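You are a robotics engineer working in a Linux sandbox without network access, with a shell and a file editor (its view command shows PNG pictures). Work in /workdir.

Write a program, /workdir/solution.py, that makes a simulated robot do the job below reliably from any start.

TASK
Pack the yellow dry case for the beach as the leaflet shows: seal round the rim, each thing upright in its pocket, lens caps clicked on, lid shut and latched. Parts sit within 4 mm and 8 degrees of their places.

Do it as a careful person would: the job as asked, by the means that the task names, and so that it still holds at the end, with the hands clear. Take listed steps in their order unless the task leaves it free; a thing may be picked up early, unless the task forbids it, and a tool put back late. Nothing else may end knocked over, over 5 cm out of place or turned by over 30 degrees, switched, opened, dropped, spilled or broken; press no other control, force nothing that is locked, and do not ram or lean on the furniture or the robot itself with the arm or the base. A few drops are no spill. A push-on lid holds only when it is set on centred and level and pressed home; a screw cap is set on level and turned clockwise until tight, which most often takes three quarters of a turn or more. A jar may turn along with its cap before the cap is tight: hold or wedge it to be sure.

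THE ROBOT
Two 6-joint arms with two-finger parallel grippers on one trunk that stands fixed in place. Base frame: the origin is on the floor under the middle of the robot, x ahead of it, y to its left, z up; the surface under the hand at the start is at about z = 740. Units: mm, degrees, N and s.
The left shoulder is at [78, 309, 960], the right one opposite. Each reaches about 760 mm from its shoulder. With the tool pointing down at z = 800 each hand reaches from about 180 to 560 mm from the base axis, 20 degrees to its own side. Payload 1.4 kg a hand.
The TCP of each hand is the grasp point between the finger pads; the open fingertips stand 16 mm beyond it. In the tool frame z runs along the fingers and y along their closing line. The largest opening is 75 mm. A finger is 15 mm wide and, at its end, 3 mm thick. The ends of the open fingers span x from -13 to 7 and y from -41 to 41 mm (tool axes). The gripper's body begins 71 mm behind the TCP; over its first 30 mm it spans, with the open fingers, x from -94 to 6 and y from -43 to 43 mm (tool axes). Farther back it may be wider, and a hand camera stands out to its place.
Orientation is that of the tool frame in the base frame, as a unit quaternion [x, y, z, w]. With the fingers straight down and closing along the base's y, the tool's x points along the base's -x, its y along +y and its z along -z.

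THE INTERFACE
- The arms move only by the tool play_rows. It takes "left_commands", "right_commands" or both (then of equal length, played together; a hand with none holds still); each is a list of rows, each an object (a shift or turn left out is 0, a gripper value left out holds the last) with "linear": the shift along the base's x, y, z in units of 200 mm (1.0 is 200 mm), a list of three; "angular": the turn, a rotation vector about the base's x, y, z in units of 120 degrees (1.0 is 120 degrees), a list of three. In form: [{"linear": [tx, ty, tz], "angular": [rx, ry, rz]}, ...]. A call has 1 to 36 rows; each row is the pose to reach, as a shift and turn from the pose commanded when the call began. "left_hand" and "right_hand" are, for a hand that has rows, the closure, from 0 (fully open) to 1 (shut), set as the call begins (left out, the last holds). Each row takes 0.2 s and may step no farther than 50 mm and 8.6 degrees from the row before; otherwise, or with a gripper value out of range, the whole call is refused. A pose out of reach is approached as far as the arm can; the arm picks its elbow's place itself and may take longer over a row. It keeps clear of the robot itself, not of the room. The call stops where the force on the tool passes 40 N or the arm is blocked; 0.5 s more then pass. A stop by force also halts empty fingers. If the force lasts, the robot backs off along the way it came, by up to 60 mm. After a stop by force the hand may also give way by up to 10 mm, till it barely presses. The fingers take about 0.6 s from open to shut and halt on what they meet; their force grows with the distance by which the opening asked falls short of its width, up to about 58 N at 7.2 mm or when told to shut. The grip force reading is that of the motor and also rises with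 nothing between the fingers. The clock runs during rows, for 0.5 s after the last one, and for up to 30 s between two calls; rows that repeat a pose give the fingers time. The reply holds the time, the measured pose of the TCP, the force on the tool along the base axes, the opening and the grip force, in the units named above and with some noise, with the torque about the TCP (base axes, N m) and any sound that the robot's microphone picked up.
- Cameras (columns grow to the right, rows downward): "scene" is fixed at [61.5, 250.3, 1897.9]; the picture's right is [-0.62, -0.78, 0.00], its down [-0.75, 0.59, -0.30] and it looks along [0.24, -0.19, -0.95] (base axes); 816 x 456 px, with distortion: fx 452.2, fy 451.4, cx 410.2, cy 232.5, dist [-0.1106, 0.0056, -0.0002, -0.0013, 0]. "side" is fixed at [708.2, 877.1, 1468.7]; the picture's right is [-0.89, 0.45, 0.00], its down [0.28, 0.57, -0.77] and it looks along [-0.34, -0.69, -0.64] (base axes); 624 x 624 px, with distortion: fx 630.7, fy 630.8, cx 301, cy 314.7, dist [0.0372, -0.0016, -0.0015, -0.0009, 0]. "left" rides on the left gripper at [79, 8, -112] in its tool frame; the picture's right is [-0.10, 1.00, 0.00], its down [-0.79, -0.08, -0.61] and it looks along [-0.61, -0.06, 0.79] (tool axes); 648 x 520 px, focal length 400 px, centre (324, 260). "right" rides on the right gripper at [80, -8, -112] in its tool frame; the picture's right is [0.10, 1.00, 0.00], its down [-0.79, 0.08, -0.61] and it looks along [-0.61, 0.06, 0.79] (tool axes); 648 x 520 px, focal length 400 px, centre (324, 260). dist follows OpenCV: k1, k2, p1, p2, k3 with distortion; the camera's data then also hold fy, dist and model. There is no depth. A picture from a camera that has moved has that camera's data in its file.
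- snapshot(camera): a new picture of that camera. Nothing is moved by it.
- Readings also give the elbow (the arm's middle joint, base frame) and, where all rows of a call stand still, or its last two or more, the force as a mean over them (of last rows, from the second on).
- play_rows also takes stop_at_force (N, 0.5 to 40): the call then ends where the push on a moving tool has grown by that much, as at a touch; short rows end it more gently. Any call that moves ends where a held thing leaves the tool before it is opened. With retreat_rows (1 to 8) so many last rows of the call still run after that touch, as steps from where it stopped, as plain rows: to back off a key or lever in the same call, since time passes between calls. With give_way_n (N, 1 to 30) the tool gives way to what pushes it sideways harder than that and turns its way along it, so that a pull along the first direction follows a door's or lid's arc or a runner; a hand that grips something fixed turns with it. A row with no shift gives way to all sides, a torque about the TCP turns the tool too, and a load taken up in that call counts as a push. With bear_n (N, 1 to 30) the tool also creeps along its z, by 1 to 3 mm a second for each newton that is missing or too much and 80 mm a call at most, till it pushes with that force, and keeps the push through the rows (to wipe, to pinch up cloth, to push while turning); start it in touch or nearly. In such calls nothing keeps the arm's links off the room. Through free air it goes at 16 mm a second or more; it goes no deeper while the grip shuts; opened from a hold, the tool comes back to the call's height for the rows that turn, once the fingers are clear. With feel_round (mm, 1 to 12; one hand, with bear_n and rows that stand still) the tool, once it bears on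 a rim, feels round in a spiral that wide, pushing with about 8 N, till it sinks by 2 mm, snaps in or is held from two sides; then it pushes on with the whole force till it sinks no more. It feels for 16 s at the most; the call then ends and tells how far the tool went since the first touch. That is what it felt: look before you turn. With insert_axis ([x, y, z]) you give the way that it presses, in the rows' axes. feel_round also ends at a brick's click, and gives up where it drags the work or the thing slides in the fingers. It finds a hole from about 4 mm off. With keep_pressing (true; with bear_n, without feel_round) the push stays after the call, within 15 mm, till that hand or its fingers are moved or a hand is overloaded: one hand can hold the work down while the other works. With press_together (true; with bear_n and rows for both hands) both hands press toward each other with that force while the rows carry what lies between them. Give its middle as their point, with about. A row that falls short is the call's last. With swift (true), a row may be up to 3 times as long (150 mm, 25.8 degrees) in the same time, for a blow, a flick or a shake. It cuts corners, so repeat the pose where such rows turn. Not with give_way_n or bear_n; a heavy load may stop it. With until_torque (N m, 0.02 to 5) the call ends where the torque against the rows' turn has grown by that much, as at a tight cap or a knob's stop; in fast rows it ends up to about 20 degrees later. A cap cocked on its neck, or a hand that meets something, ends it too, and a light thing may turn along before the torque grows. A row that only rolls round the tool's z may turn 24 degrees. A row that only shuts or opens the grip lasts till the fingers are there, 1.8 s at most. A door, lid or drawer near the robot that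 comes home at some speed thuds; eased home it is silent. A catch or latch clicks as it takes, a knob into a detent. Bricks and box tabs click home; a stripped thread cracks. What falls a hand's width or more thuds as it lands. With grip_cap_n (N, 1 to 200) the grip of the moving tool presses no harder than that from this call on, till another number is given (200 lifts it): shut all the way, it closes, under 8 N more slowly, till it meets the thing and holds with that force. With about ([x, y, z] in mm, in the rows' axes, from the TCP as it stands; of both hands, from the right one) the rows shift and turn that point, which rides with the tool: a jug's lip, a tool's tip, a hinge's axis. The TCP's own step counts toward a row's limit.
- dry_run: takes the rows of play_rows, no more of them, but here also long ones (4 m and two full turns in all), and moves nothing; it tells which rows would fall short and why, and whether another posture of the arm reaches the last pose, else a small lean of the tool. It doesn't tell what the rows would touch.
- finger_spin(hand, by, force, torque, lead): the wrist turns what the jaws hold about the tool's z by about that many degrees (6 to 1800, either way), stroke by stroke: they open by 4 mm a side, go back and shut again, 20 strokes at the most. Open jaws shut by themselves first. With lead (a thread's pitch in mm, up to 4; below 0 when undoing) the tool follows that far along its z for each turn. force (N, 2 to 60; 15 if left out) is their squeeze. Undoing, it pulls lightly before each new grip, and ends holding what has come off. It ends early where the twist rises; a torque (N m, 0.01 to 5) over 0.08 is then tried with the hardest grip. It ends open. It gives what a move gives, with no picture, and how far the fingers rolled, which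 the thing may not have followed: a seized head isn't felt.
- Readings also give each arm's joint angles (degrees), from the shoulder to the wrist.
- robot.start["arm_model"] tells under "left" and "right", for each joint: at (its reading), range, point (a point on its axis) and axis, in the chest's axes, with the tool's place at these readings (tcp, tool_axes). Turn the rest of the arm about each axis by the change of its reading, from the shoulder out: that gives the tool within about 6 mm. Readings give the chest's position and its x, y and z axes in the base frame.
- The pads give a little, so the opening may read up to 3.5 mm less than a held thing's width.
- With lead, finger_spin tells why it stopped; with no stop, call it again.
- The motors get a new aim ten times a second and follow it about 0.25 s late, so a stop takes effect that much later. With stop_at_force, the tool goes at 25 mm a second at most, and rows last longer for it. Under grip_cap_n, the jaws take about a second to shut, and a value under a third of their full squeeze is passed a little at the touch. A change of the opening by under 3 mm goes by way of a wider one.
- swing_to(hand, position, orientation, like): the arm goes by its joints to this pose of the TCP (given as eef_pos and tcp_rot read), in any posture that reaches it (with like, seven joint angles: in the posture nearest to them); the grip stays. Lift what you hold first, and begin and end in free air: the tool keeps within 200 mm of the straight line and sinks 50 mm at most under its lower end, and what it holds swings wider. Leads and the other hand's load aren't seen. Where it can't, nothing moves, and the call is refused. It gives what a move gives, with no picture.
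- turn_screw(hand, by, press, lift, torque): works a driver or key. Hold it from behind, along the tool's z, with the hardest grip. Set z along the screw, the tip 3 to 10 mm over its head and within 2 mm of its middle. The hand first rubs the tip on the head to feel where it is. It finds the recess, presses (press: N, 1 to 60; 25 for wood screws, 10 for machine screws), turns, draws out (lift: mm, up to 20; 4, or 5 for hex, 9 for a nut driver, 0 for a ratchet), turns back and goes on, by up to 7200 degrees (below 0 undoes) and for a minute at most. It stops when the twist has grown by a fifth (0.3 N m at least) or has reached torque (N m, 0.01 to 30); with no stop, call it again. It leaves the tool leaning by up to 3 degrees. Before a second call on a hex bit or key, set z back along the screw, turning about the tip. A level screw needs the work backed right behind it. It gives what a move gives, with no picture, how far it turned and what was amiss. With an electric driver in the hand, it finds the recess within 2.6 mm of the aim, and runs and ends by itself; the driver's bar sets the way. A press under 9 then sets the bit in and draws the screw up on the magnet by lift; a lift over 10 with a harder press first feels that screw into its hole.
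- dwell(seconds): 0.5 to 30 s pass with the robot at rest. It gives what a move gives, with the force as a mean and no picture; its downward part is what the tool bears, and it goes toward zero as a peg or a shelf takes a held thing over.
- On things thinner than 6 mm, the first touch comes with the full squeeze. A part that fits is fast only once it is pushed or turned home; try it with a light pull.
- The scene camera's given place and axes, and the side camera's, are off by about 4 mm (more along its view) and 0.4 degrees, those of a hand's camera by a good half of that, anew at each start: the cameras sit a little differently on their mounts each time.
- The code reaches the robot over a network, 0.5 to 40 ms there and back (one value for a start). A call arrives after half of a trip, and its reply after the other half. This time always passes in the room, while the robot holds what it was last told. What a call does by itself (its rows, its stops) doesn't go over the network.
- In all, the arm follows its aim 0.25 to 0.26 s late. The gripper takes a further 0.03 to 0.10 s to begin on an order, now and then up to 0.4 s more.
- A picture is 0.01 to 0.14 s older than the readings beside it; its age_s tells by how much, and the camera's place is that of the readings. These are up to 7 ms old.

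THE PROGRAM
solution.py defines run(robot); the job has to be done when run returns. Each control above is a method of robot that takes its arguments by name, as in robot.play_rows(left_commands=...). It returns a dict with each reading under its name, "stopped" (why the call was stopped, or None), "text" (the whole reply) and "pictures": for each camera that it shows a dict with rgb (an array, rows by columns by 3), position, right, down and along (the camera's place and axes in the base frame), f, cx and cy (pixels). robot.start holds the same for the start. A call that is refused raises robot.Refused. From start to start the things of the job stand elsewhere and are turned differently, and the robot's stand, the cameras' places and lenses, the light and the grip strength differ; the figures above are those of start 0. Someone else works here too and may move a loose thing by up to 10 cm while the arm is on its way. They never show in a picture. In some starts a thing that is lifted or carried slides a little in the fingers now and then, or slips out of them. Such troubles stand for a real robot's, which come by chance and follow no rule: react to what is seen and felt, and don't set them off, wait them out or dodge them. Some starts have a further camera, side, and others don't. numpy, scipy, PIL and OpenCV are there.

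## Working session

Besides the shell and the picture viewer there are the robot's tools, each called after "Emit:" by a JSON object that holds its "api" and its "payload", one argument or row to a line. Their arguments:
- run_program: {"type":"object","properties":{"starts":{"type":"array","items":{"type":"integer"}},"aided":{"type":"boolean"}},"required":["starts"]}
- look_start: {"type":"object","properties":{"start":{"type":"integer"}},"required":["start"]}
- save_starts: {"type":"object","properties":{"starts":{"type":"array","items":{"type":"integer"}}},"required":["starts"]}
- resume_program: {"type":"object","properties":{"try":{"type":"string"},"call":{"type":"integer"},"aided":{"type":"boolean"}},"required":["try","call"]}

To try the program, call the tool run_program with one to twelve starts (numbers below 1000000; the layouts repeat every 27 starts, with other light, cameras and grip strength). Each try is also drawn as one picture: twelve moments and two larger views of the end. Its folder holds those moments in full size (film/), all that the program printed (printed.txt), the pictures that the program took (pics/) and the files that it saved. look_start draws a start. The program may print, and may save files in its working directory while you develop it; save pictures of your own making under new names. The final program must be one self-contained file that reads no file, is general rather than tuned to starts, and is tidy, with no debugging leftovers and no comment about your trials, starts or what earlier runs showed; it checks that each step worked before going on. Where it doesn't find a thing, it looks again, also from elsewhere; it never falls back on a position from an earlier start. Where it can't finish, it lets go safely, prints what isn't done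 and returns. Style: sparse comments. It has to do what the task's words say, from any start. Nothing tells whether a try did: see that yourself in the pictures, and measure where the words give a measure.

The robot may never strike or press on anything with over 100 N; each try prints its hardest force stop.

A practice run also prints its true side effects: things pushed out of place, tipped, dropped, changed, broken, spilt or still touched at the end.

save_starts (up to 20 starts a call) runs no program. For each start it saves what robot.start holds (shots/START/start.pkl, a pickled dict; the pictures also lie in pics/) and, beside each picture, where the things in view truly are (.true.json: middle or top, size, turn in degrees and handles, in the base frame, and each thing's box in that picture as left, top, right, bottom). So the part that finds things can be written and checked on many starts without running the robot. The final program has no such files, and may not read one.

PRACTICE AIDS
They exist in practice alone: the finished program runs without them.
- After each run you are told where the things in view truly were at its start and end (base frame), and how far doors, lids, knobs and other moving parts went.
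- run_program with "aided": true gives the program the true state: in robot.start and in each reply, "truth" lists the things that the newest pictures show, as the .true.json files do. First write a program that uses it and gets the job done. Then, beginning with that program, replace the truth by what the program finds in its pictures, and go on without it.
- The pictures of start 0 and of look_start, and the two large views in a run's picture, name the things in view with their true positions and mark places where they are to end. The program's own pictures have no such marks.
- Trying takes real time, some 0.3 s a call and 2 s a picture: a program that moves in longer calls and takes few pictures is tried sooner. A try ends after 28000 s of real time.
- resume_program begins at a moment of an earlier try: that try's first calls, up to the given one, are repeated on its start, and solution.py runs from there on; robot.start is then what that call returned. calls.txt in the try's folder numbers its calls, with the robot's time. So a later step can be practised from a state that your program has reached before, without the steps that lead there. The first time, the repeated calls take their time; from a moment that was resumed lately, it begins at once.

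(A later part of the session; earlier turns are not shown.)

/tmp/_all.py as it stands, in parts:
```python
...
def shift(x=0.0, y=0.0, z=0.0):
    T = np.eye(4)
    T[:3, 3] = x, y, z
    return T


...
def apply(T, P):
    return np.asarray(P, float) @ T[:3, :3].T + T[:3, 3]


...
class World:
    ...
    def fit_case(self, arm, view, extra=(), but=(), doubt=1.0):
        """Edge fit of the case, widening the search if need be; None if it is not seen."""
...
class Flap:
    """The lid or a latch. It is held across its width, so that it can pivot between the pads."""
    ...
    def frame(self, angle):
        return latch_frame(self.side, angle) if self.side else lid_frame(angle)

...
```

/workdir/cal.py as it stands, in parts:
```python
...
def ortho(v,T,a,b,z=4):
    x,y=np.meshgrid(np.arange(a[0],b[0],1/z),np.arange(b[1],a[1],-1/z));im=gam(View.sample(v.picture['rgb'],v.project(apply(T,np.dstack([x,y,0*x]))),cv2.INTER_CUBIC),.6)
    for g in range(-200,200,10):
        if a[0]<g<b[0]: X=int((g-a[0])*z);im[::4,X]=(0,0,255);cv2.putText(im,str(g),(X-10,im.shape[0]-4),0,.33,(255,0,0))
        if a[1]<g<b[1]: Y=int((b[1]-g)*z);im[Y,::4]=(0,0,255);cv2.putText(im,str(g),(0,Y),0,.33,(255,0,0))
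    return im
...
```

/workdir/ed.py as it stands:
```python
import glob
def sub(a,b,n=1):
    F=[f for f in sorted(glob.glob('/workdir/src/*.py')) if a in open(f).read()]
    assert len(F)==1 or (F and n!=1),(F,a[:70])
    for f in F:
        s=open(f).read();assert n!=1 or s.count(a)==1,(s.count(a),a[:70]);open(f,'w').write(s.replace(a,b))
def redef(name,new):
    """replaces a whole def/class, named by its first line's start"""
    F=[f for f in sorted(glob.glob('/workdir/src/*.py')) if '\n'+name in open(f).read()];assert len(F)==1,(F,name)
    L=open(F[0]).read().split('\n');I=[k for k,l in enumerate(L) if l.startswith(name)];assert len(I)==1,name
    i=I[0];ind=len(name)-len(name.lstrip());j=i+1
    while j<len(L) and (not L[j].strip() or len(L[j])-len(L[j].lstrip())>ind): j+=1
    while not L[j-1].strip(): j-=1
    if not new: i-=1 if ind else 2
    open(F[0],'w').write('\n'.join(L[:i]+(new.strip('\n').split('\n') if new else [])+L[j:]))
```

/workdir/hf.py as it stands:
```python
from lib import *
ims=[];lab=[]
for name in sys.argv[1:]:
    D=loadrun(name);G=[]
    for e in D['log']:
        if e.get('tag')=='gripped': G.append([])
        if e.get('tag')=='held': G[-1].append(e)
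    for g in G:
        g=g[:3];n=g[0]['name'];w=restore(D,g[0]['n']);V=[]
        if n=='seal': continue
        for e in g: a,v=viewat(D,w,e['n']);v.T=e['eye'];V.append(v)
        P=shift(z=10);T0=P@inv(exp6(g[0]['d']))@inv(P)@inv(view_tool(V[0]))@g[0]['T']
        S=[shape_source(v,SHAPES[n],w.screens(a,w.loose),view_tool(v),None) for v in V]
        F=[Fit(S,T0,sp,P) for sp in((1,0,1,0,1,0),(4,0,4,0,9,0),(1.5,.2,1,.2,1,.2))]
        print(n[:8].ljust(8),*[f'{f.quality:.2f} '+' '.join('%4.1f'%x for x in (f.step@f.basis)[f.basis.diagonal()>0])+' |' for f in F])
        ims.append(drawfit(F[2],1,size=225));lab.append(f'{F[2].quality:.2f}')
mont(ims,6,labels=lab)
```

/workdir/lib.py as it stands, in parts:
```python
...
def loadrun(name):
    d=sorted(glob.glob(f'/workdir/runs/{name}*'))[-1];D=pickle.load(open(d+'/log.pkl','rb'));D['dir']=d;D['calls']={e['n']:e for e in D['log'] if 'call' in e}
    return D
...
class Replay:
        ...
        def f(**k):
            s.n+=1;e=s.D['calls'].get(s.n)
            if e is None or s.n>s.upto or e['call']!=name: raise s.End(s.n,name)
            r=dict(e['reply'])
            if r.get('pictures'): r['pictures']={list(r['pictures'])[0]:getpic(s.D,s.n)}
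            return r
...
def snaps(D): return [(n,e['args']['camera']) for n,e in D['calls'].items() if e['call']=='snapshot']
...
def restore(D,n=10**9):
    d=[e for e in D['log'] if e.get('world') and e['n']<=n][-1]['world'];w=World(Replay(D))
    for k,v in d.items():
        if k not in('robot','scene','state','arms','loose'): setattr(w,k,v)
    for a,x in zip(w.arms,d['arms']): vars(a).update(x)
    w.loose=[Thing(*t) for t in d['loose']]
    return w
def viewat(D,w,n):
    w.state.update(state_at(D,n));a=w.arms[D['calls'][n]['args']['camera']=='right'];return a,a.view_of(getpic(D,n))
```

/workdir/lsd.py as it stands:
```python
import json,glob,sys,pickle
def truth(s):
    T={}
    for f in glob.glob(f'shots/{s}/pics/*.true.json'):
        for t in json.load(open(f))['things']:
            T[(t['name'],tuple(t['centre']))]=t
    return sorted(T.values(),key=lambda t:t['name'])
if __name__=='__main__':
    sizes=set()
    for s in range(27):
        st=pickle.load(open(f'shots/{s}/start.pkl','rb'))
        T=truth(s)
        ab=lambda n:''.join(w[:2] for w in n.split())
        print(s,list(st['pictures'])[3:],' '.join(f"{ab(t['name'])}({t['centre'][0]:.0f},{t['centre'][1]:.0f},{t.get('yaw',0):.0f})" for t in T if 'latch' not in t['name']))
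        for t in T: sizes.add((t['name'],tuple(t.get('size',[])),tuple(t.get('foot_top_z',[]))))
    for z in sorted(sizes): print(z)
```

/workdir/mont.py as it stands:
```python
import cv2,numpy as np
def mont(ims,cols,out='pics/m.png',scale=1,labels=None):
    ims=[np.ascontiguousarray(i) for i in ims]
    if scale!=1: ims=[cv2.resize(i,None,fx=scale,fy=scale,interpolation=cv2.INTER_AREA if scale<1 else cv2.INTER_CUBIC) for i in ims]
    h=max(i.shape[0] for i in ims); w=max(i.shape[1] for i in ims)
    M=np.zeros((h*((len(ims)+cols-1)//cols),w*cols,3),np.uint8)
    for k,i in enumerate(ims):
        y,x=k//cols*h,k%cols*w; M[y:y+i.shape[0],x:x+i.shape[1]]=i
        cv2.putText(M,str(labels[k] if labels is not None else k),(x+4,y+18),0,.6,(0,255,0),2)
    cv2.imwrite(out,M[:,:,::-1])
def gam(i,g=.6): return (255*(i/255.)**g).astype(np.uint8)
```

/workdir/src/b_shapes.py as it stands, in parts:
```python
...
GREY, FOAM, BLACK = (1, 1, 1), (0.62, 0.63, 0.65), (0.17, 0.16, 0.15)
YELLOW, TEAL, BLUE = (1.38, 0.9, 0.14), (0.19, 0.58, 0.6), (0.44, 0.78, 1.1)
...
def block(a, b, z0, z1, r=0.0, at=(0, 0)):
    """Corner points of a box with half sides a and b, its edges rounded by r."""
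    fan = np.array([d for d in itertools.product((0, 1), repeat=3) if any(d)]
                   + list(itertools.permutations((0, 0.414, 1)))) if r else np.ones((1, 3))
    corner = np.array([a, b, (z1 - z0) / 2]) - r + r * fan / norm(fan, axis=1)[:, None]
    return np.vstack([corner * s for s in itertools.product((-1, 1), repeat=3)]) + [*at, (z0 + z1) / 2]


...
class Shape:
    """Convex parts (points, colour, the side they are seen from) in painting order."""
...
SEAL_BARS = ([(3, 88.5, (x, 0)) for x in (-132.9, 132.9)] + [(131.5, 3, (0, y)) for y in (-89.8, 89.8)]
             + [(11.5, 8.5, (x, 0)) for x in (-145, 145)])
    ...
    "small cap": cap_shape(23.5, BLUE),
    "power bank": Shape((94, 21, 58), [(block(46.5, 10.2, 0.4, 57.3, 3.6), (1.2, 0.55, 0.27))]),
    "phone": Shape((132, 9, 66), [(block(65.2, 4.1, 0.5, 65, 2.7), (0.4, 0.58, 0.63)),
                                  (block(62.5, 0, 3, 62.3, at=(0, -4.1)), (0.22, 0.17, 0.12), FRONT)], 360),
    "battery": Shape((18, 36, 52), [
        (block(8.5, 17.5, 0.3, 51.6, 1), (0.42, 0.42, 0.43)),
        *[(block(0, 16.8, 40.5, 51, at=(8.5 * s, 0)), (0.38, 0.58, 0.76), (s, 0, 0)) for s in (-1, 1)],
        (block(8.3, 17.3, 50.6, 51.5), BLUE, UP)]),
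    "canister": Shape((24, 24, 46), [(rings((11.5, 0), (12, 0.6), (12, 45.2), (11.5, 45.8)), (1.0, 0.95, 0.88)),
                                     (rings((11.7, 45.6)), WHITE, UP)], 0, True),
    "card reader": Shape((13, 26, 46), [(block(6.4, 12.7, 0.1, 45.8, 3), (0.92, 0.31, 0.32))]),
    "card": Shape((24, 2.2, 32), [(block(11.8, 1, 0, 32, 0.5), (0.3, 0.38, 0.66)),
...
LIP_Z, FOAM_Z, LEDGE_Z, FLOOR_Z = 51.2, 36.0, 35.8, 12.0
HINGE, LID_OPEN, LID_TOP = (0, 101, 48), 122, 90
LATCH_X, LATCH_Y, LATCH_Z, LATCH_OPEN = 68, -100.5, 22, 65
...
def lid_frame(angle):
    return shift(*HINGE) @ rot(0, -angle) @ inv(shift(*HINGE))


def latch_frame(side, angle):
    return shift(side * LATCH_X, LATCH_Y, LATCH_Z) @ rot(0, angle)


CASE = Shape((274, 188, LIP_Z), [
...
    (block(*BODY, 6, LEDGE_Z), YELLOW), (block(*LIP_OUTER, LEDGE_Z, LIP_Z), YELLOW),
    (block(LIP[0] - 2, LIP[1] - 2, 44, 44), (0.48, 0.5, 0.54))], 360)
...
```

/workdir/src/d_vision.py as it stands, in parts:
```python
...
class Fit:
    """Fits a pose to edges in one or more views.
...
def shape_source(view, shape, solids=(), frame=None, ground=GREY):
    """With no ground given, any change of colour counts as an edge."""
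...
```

View /workdir/pics/m.png

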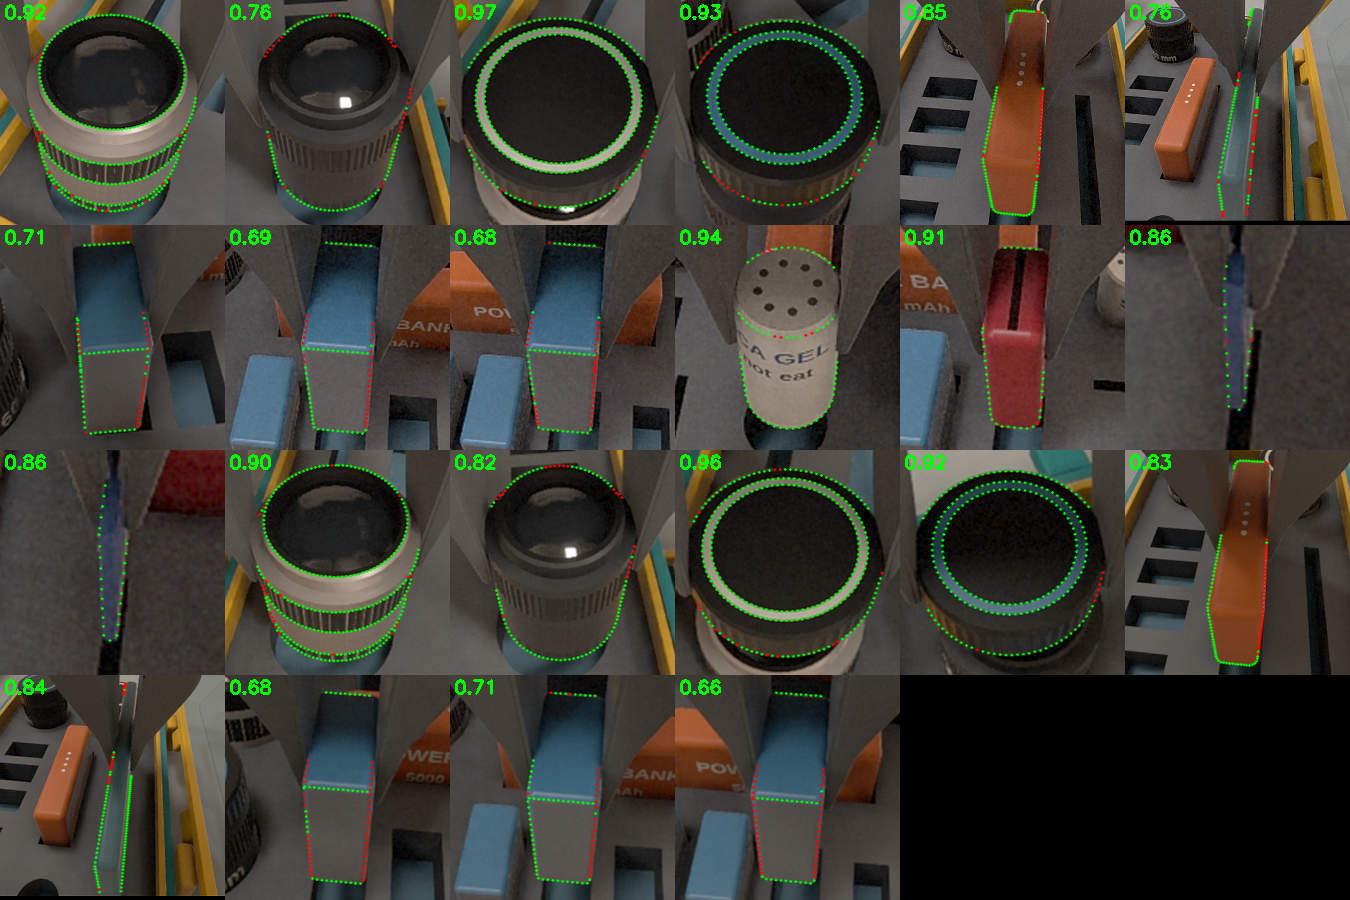

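```bash
cd /workdir && python3 - <<'E'
from ed import *
sub("block(46.5, 10.2, 0.4, 57.3, 3.6)","block(46.8, 10.35, 0.2, 57.6, 3.6)")
sub("block(65.2, 4.1, 0.5, 65, 2.7)","block(65.8, 4.45, 0.1, 65.7, 2.7)")
sub("block(62.5, 0, 3, 62.3, at=(0, -4.1))","block(63, 0, 2.5, 63.2, at=(0, -4.6))")
sub("block(8.5, 17.5, 0.3, 51.6, 1)","block(8.6, 17.6, 0.2, 51.8, 1)")
sub("block(8.3, 17.3, 50.6, 51.5)","block(8.6, 17.5, 50.8, 51.7)")
sub("block(6.4, 12.7, 0.1, 45.8, 3)","block(6.45, 12.85, 0.1, 45.9, 3)")
E
python3 hf.py 011_start14 011_start0 | grep "^pho\|^pow\|^bat"
python3 - <<'E'
from lib import *
for name in('011_start14','011_start0'):
    D=loadrun(name)
    for e in D['log']:
        if e.get('tag')=='inspect':
            uv,o,w=e['marks'][0];print(e['name'][:8],e['off'].round(1),round((w*np.exp(-.5*o*o)).mean(),2),len(o))
E
```

```text
power ba 0.83 -0.5  0.1 -0.8 | 0.83 -0.5  0.1 -0.9 | 0.89 -0.7 -0.1 -0.5 -0.4  0.1 -0.1 |
phone    0.70  1.0  1.0 -0.4 | 0.71  1.0  1.1 -0.5 | 0.76  1.4 -0.2 -0.0  0.3 -0.3 -0.1 |
battery  0.74  0.5  0.2 -0.0 | 0.74  0.5  0.2 -0.1 | 0.74  0.5  0.1  0.2 -0.2 -0.0 -0.1 |
battery  0.77 -0.8  0.7 -0.1 | 0.78 -0.9  0.9 -0.1 | 0.77 -0.9 -0.0  0.8  0.0 -0.1 -0.0 |
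battery  0.76  0.0  0.5 -0.2 | 0.76 -0.0  0.6 -0.2 | 0.76  0.1 -0.0  0.4  0.0 -0.2 -0.0 |
power ba 0.78 -1.1 -0.1  0.0 | 0.78 -1.2 -0.0  0.3 | 0.88 -1.1 -0.2 -1.1 -0.0  1.0 -0.2 |
phone    0.59  0.4 -0.0 -0.8 | 0.60  0.4 -0.4 -1.2 | 0.86  0.9 -0.2 -0.7  0.4 -0.5 -0.1 |
battery  0.71 -0.8  0.2  0.5 | 0.71 -0.9  0.4  0.6 | 0.73  0.2 -0.1 -1.9 -0.0 -0.0 -0.0 |
battery  0.73  0.4 -0.5  0.3 | 0.73  0.5 -0.7  0.3 | 0.73  0.3  0.0 -0.4 -0.0  0.3  0.0 |
battery  0.72  0.1 -0.5  0.3 | 0.72  0.2 -0.5  0.3 | 0.72  0.2 -0.0 -0.5  0.0  0.3 -0.0 |
seal [-0.1  0.2  0.7  0.3 -0.1  0.1] 0.95 84
wide len [-0.5 -0.3 -0.1 -0.1  0.2  0. ] 0.83 188
macro le [-0.1 -0.   0.4 -0.3 -0.8  0. ] 0.62 59
large ca [-0.6 -0.   0.8 -0.5 -0.1  0. ] 0.94 203
small ca [-0.7 -0.9  0.8  0.3 -0.1  0. ] 0.95 166
power ba [ 1.1 -0.3  3.1 -0.   0.6  0.4] 0.93 114
phone [ 0.  -0.   3.   0.1  0.9 -0.1] 0.97 67
battery [ 0.  -0.2  1.3  1.1  1.  -0.5] 0.67 69
battery [-0.  -0.2  0.8  1.1  0.5  0.2] 0.62 66
battery [-0.1 -0.1  2.4  0.2 -0.1  0.4] 0.68 66
canister [ 0.2  0.1  3.8 -0.5  0.3  0. ] 0.97 47
card rea [ 0.1  0.3 -0.4 -1.4  0.2  0. ] 0.94 26
card [ 0.  -0.  -0.3 -0.3  0.   0.2] 0.88 19
card [ 0.  -0.1  0.2 -0.2  0.1 -0.2] 0.83 20
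seal [-0.2 -0.2 -0.8 -0.6  0.7  0.1] 0.8 27
wide len [-0.5 -0.1 -0.5 -0.1  0.5  0. ] 0.83 181
macro le [ 0.  -0.1  1.8 -0.5 -0.1  0. ] 0.65 57
large ca [-0.7 -0.3  0.3 -0.3 -0.3  0. ] 0.91 199
small ca [ 0.  -0.1  0.9 -0.2 -1.   0. ] 0.93 168
power ba [ 1.   0.2  3.4 -0.5  0.2  0.7] 0.93 115
phone [-0.1  0.  -4.3 -0.2 -0.6 -0.2] 0.94 68
battery [ 0.1 -0.1  2.1  0.3  0.1  0.6] 0.65 67
battery [ 0.2 -0.1  1.3  1.2  0.7  0.6] 0.66 65
```

```bash
cd /workdir && python3 - <<'E'
from ed import *
sub('''CASE = Shape((274, 188, LIP_Z), [
    *[(apply(lid_frame(LID_OPEN), block(a, b, 48, 57, at=at)), YELLOW) for a, b, at in SEAL_BARS[:4]],
    *[(apply(latch_frame(side, LATCH_OPEN), block(15, 2, 0, 54, at=(0, -5))), BLACK) for side in (-1, 1)],
''','''LID = Shape((270, 184, 9), [(block(a - 0.5, b - 0.5, 48, 57, at=at), YELLOW)
                            for a, b, at in SEAL_BARS[:4] + [(22.5, 10, (0, -101))]])
LATCH = Shape((30, 4, 54), [(block(15, 1.7, 0, 53, at=(0, -5)), BLACK), (block(15, 5, 35, 38, at=(0, -1)), BLACK)])
CASE = Shape((274, 188, LIP_Z), [
    *[(apply(lid_frame(LID_OPEN), points), YELLOW) for points, _, _ in LID.parts],
    *[(apply(latch_frame(side, LATCH_OPEN), LATCH.parts[0][0]), BLACK) for side in (-1, 1)],
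''')
E
cat > t.py <<'E'
from lib import *
for name,lo in(('014',1),('011_start14',395)):
  D=loadrun(name);w=restore(D)
  for n,c in snaps(D):
    if c=='scene' or n<lo: continue
    a,v=viewat(D,w,n);f=w.fit_case(a,v);o=[]
    if not f: print(n,None);continue
    for side,sh,A in((0,LID,(0,80,94,108,122)),(-1,LATCH,(0,20,42,65)),(1,LATCH,(0,20,42,65))):
        fl=Flap(w,side);piv=f.T@(fl.frame(0) if side else shift(*HINGE))
        F=[(Fit([shape_source(v,sh)],f.T@fl.frame(x),(0,0,0,6 if side else 3 if x else .3,0,0),piv),x) for x in A]
        o.append(' '.join(f'{x+(g.step@g.basis)[3]*(1 if side else -1):.0f}:{g.quality:.2f}' for g,x in F if g.count))
    print(n,f'{f.quality:.2f}/{f.count}',(f.step@f.basis).round(1)[[0,1,2,5]],' | '.join(o))
E
python3 t.py
```

```text
4 None
20 0.83/70 [-0.   0.4  1.3  0.3] -1:0.22 80:0.09 94:0.02 108:0.11 122:0.18 | -10:0.28 4:0.25 19:0.32 64:0.32 | -11:0.26 19:0.26 19:0.26 64:0.34
24 0.62/86 [0.9 2.3 1.4 0.2] -1:0.50 80:0.00 94:0.00 108:0.02 122:0.04 | 22:0.14 15:0.31 23:0.23 67:0.45 | 23:0.19 15:0.27 28:0.20 66:0.41
31 None
45 None
49 0.63/87 [-4.1 -1.   3.  -0.1] -1:0.33 80:0.00 94:0.00 108:0.00 122:0.00 | 5:0.16 5:0.16 43:0.16 43:0.16 | 13:0.23 13:0.23 25:0.21 59:0.23
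56 None
70 None
74 None
77 None
79 0.61/81 [-0.7  1.8  0.   0.1] 0:0.34 80:0.00 94:0.00 108:0.00 122:0.00 | 0:0.53 0:0.53 42:0.05 65:0.02 | 1:0.63 1:0.62 41:0.07 64:0.02
81 None
84 None
86 None
88 0.51/76 [-0.  -3.7 -1.  -0.4] 2:0.25 77:0.02 94:0.00 108:0.00 122:0.00 | -9:0.40 -8:0.39 42:0.01 65:0.00 | -12:0.37 16:0.01 39:0.01 65:0.01
398 0.78/77 [0.4 0.2 0.7 0. ] -0:0.01 76:0.46 101:0.44 102:0.44 121:0.06 | 63:0.56 | -20:0.36 25:0.07 66:0.41 66:0.41
400 None
408 None
410 0.65/72 [-0.5 -0.6 -0.4 -0. ] 0:0.13 70:0.43 110:0.33 121:0.57 121:0.57 |  | -21:0.32 33:0.23 61:0.31 64:0.32
412 0.83/55 [-0.4  0.3 -0.5 -0.1] 0:0.15 98:0.34 101:0.42 119:0.31 119:0.31 |  | -20:0.37 8:0.18 65:0.54 65:0.54
423 0.97/54 [ 0.2  1.   0.  -0. ] 0:0.01 68:0.44 100:0.37 119:0.25 120:0.25 |  | -18:0.31 13:0.21 65:0.52 66:0.52
```

```bash
cd /workdir && cat > t.py <<'E'
from cal import *
D=loadrun('014');w=restore(D);ims=[]
for n in(84,77,79,49):
    a,v=viewat(D,w,n);print(apply(inv(w.case),v.eye));ims.append(ortho(v,w.case@shift(z=57),(-165,-125),(165,115),2.1))
mont(ims,2)
E
python3 t.py
```

```text
[  9.63 -40.99 329.61]
[-10.39 -42.59 328.92]
[-136.73 -118.22  339.22]
[ -79.33 -250.18  180.58]
```

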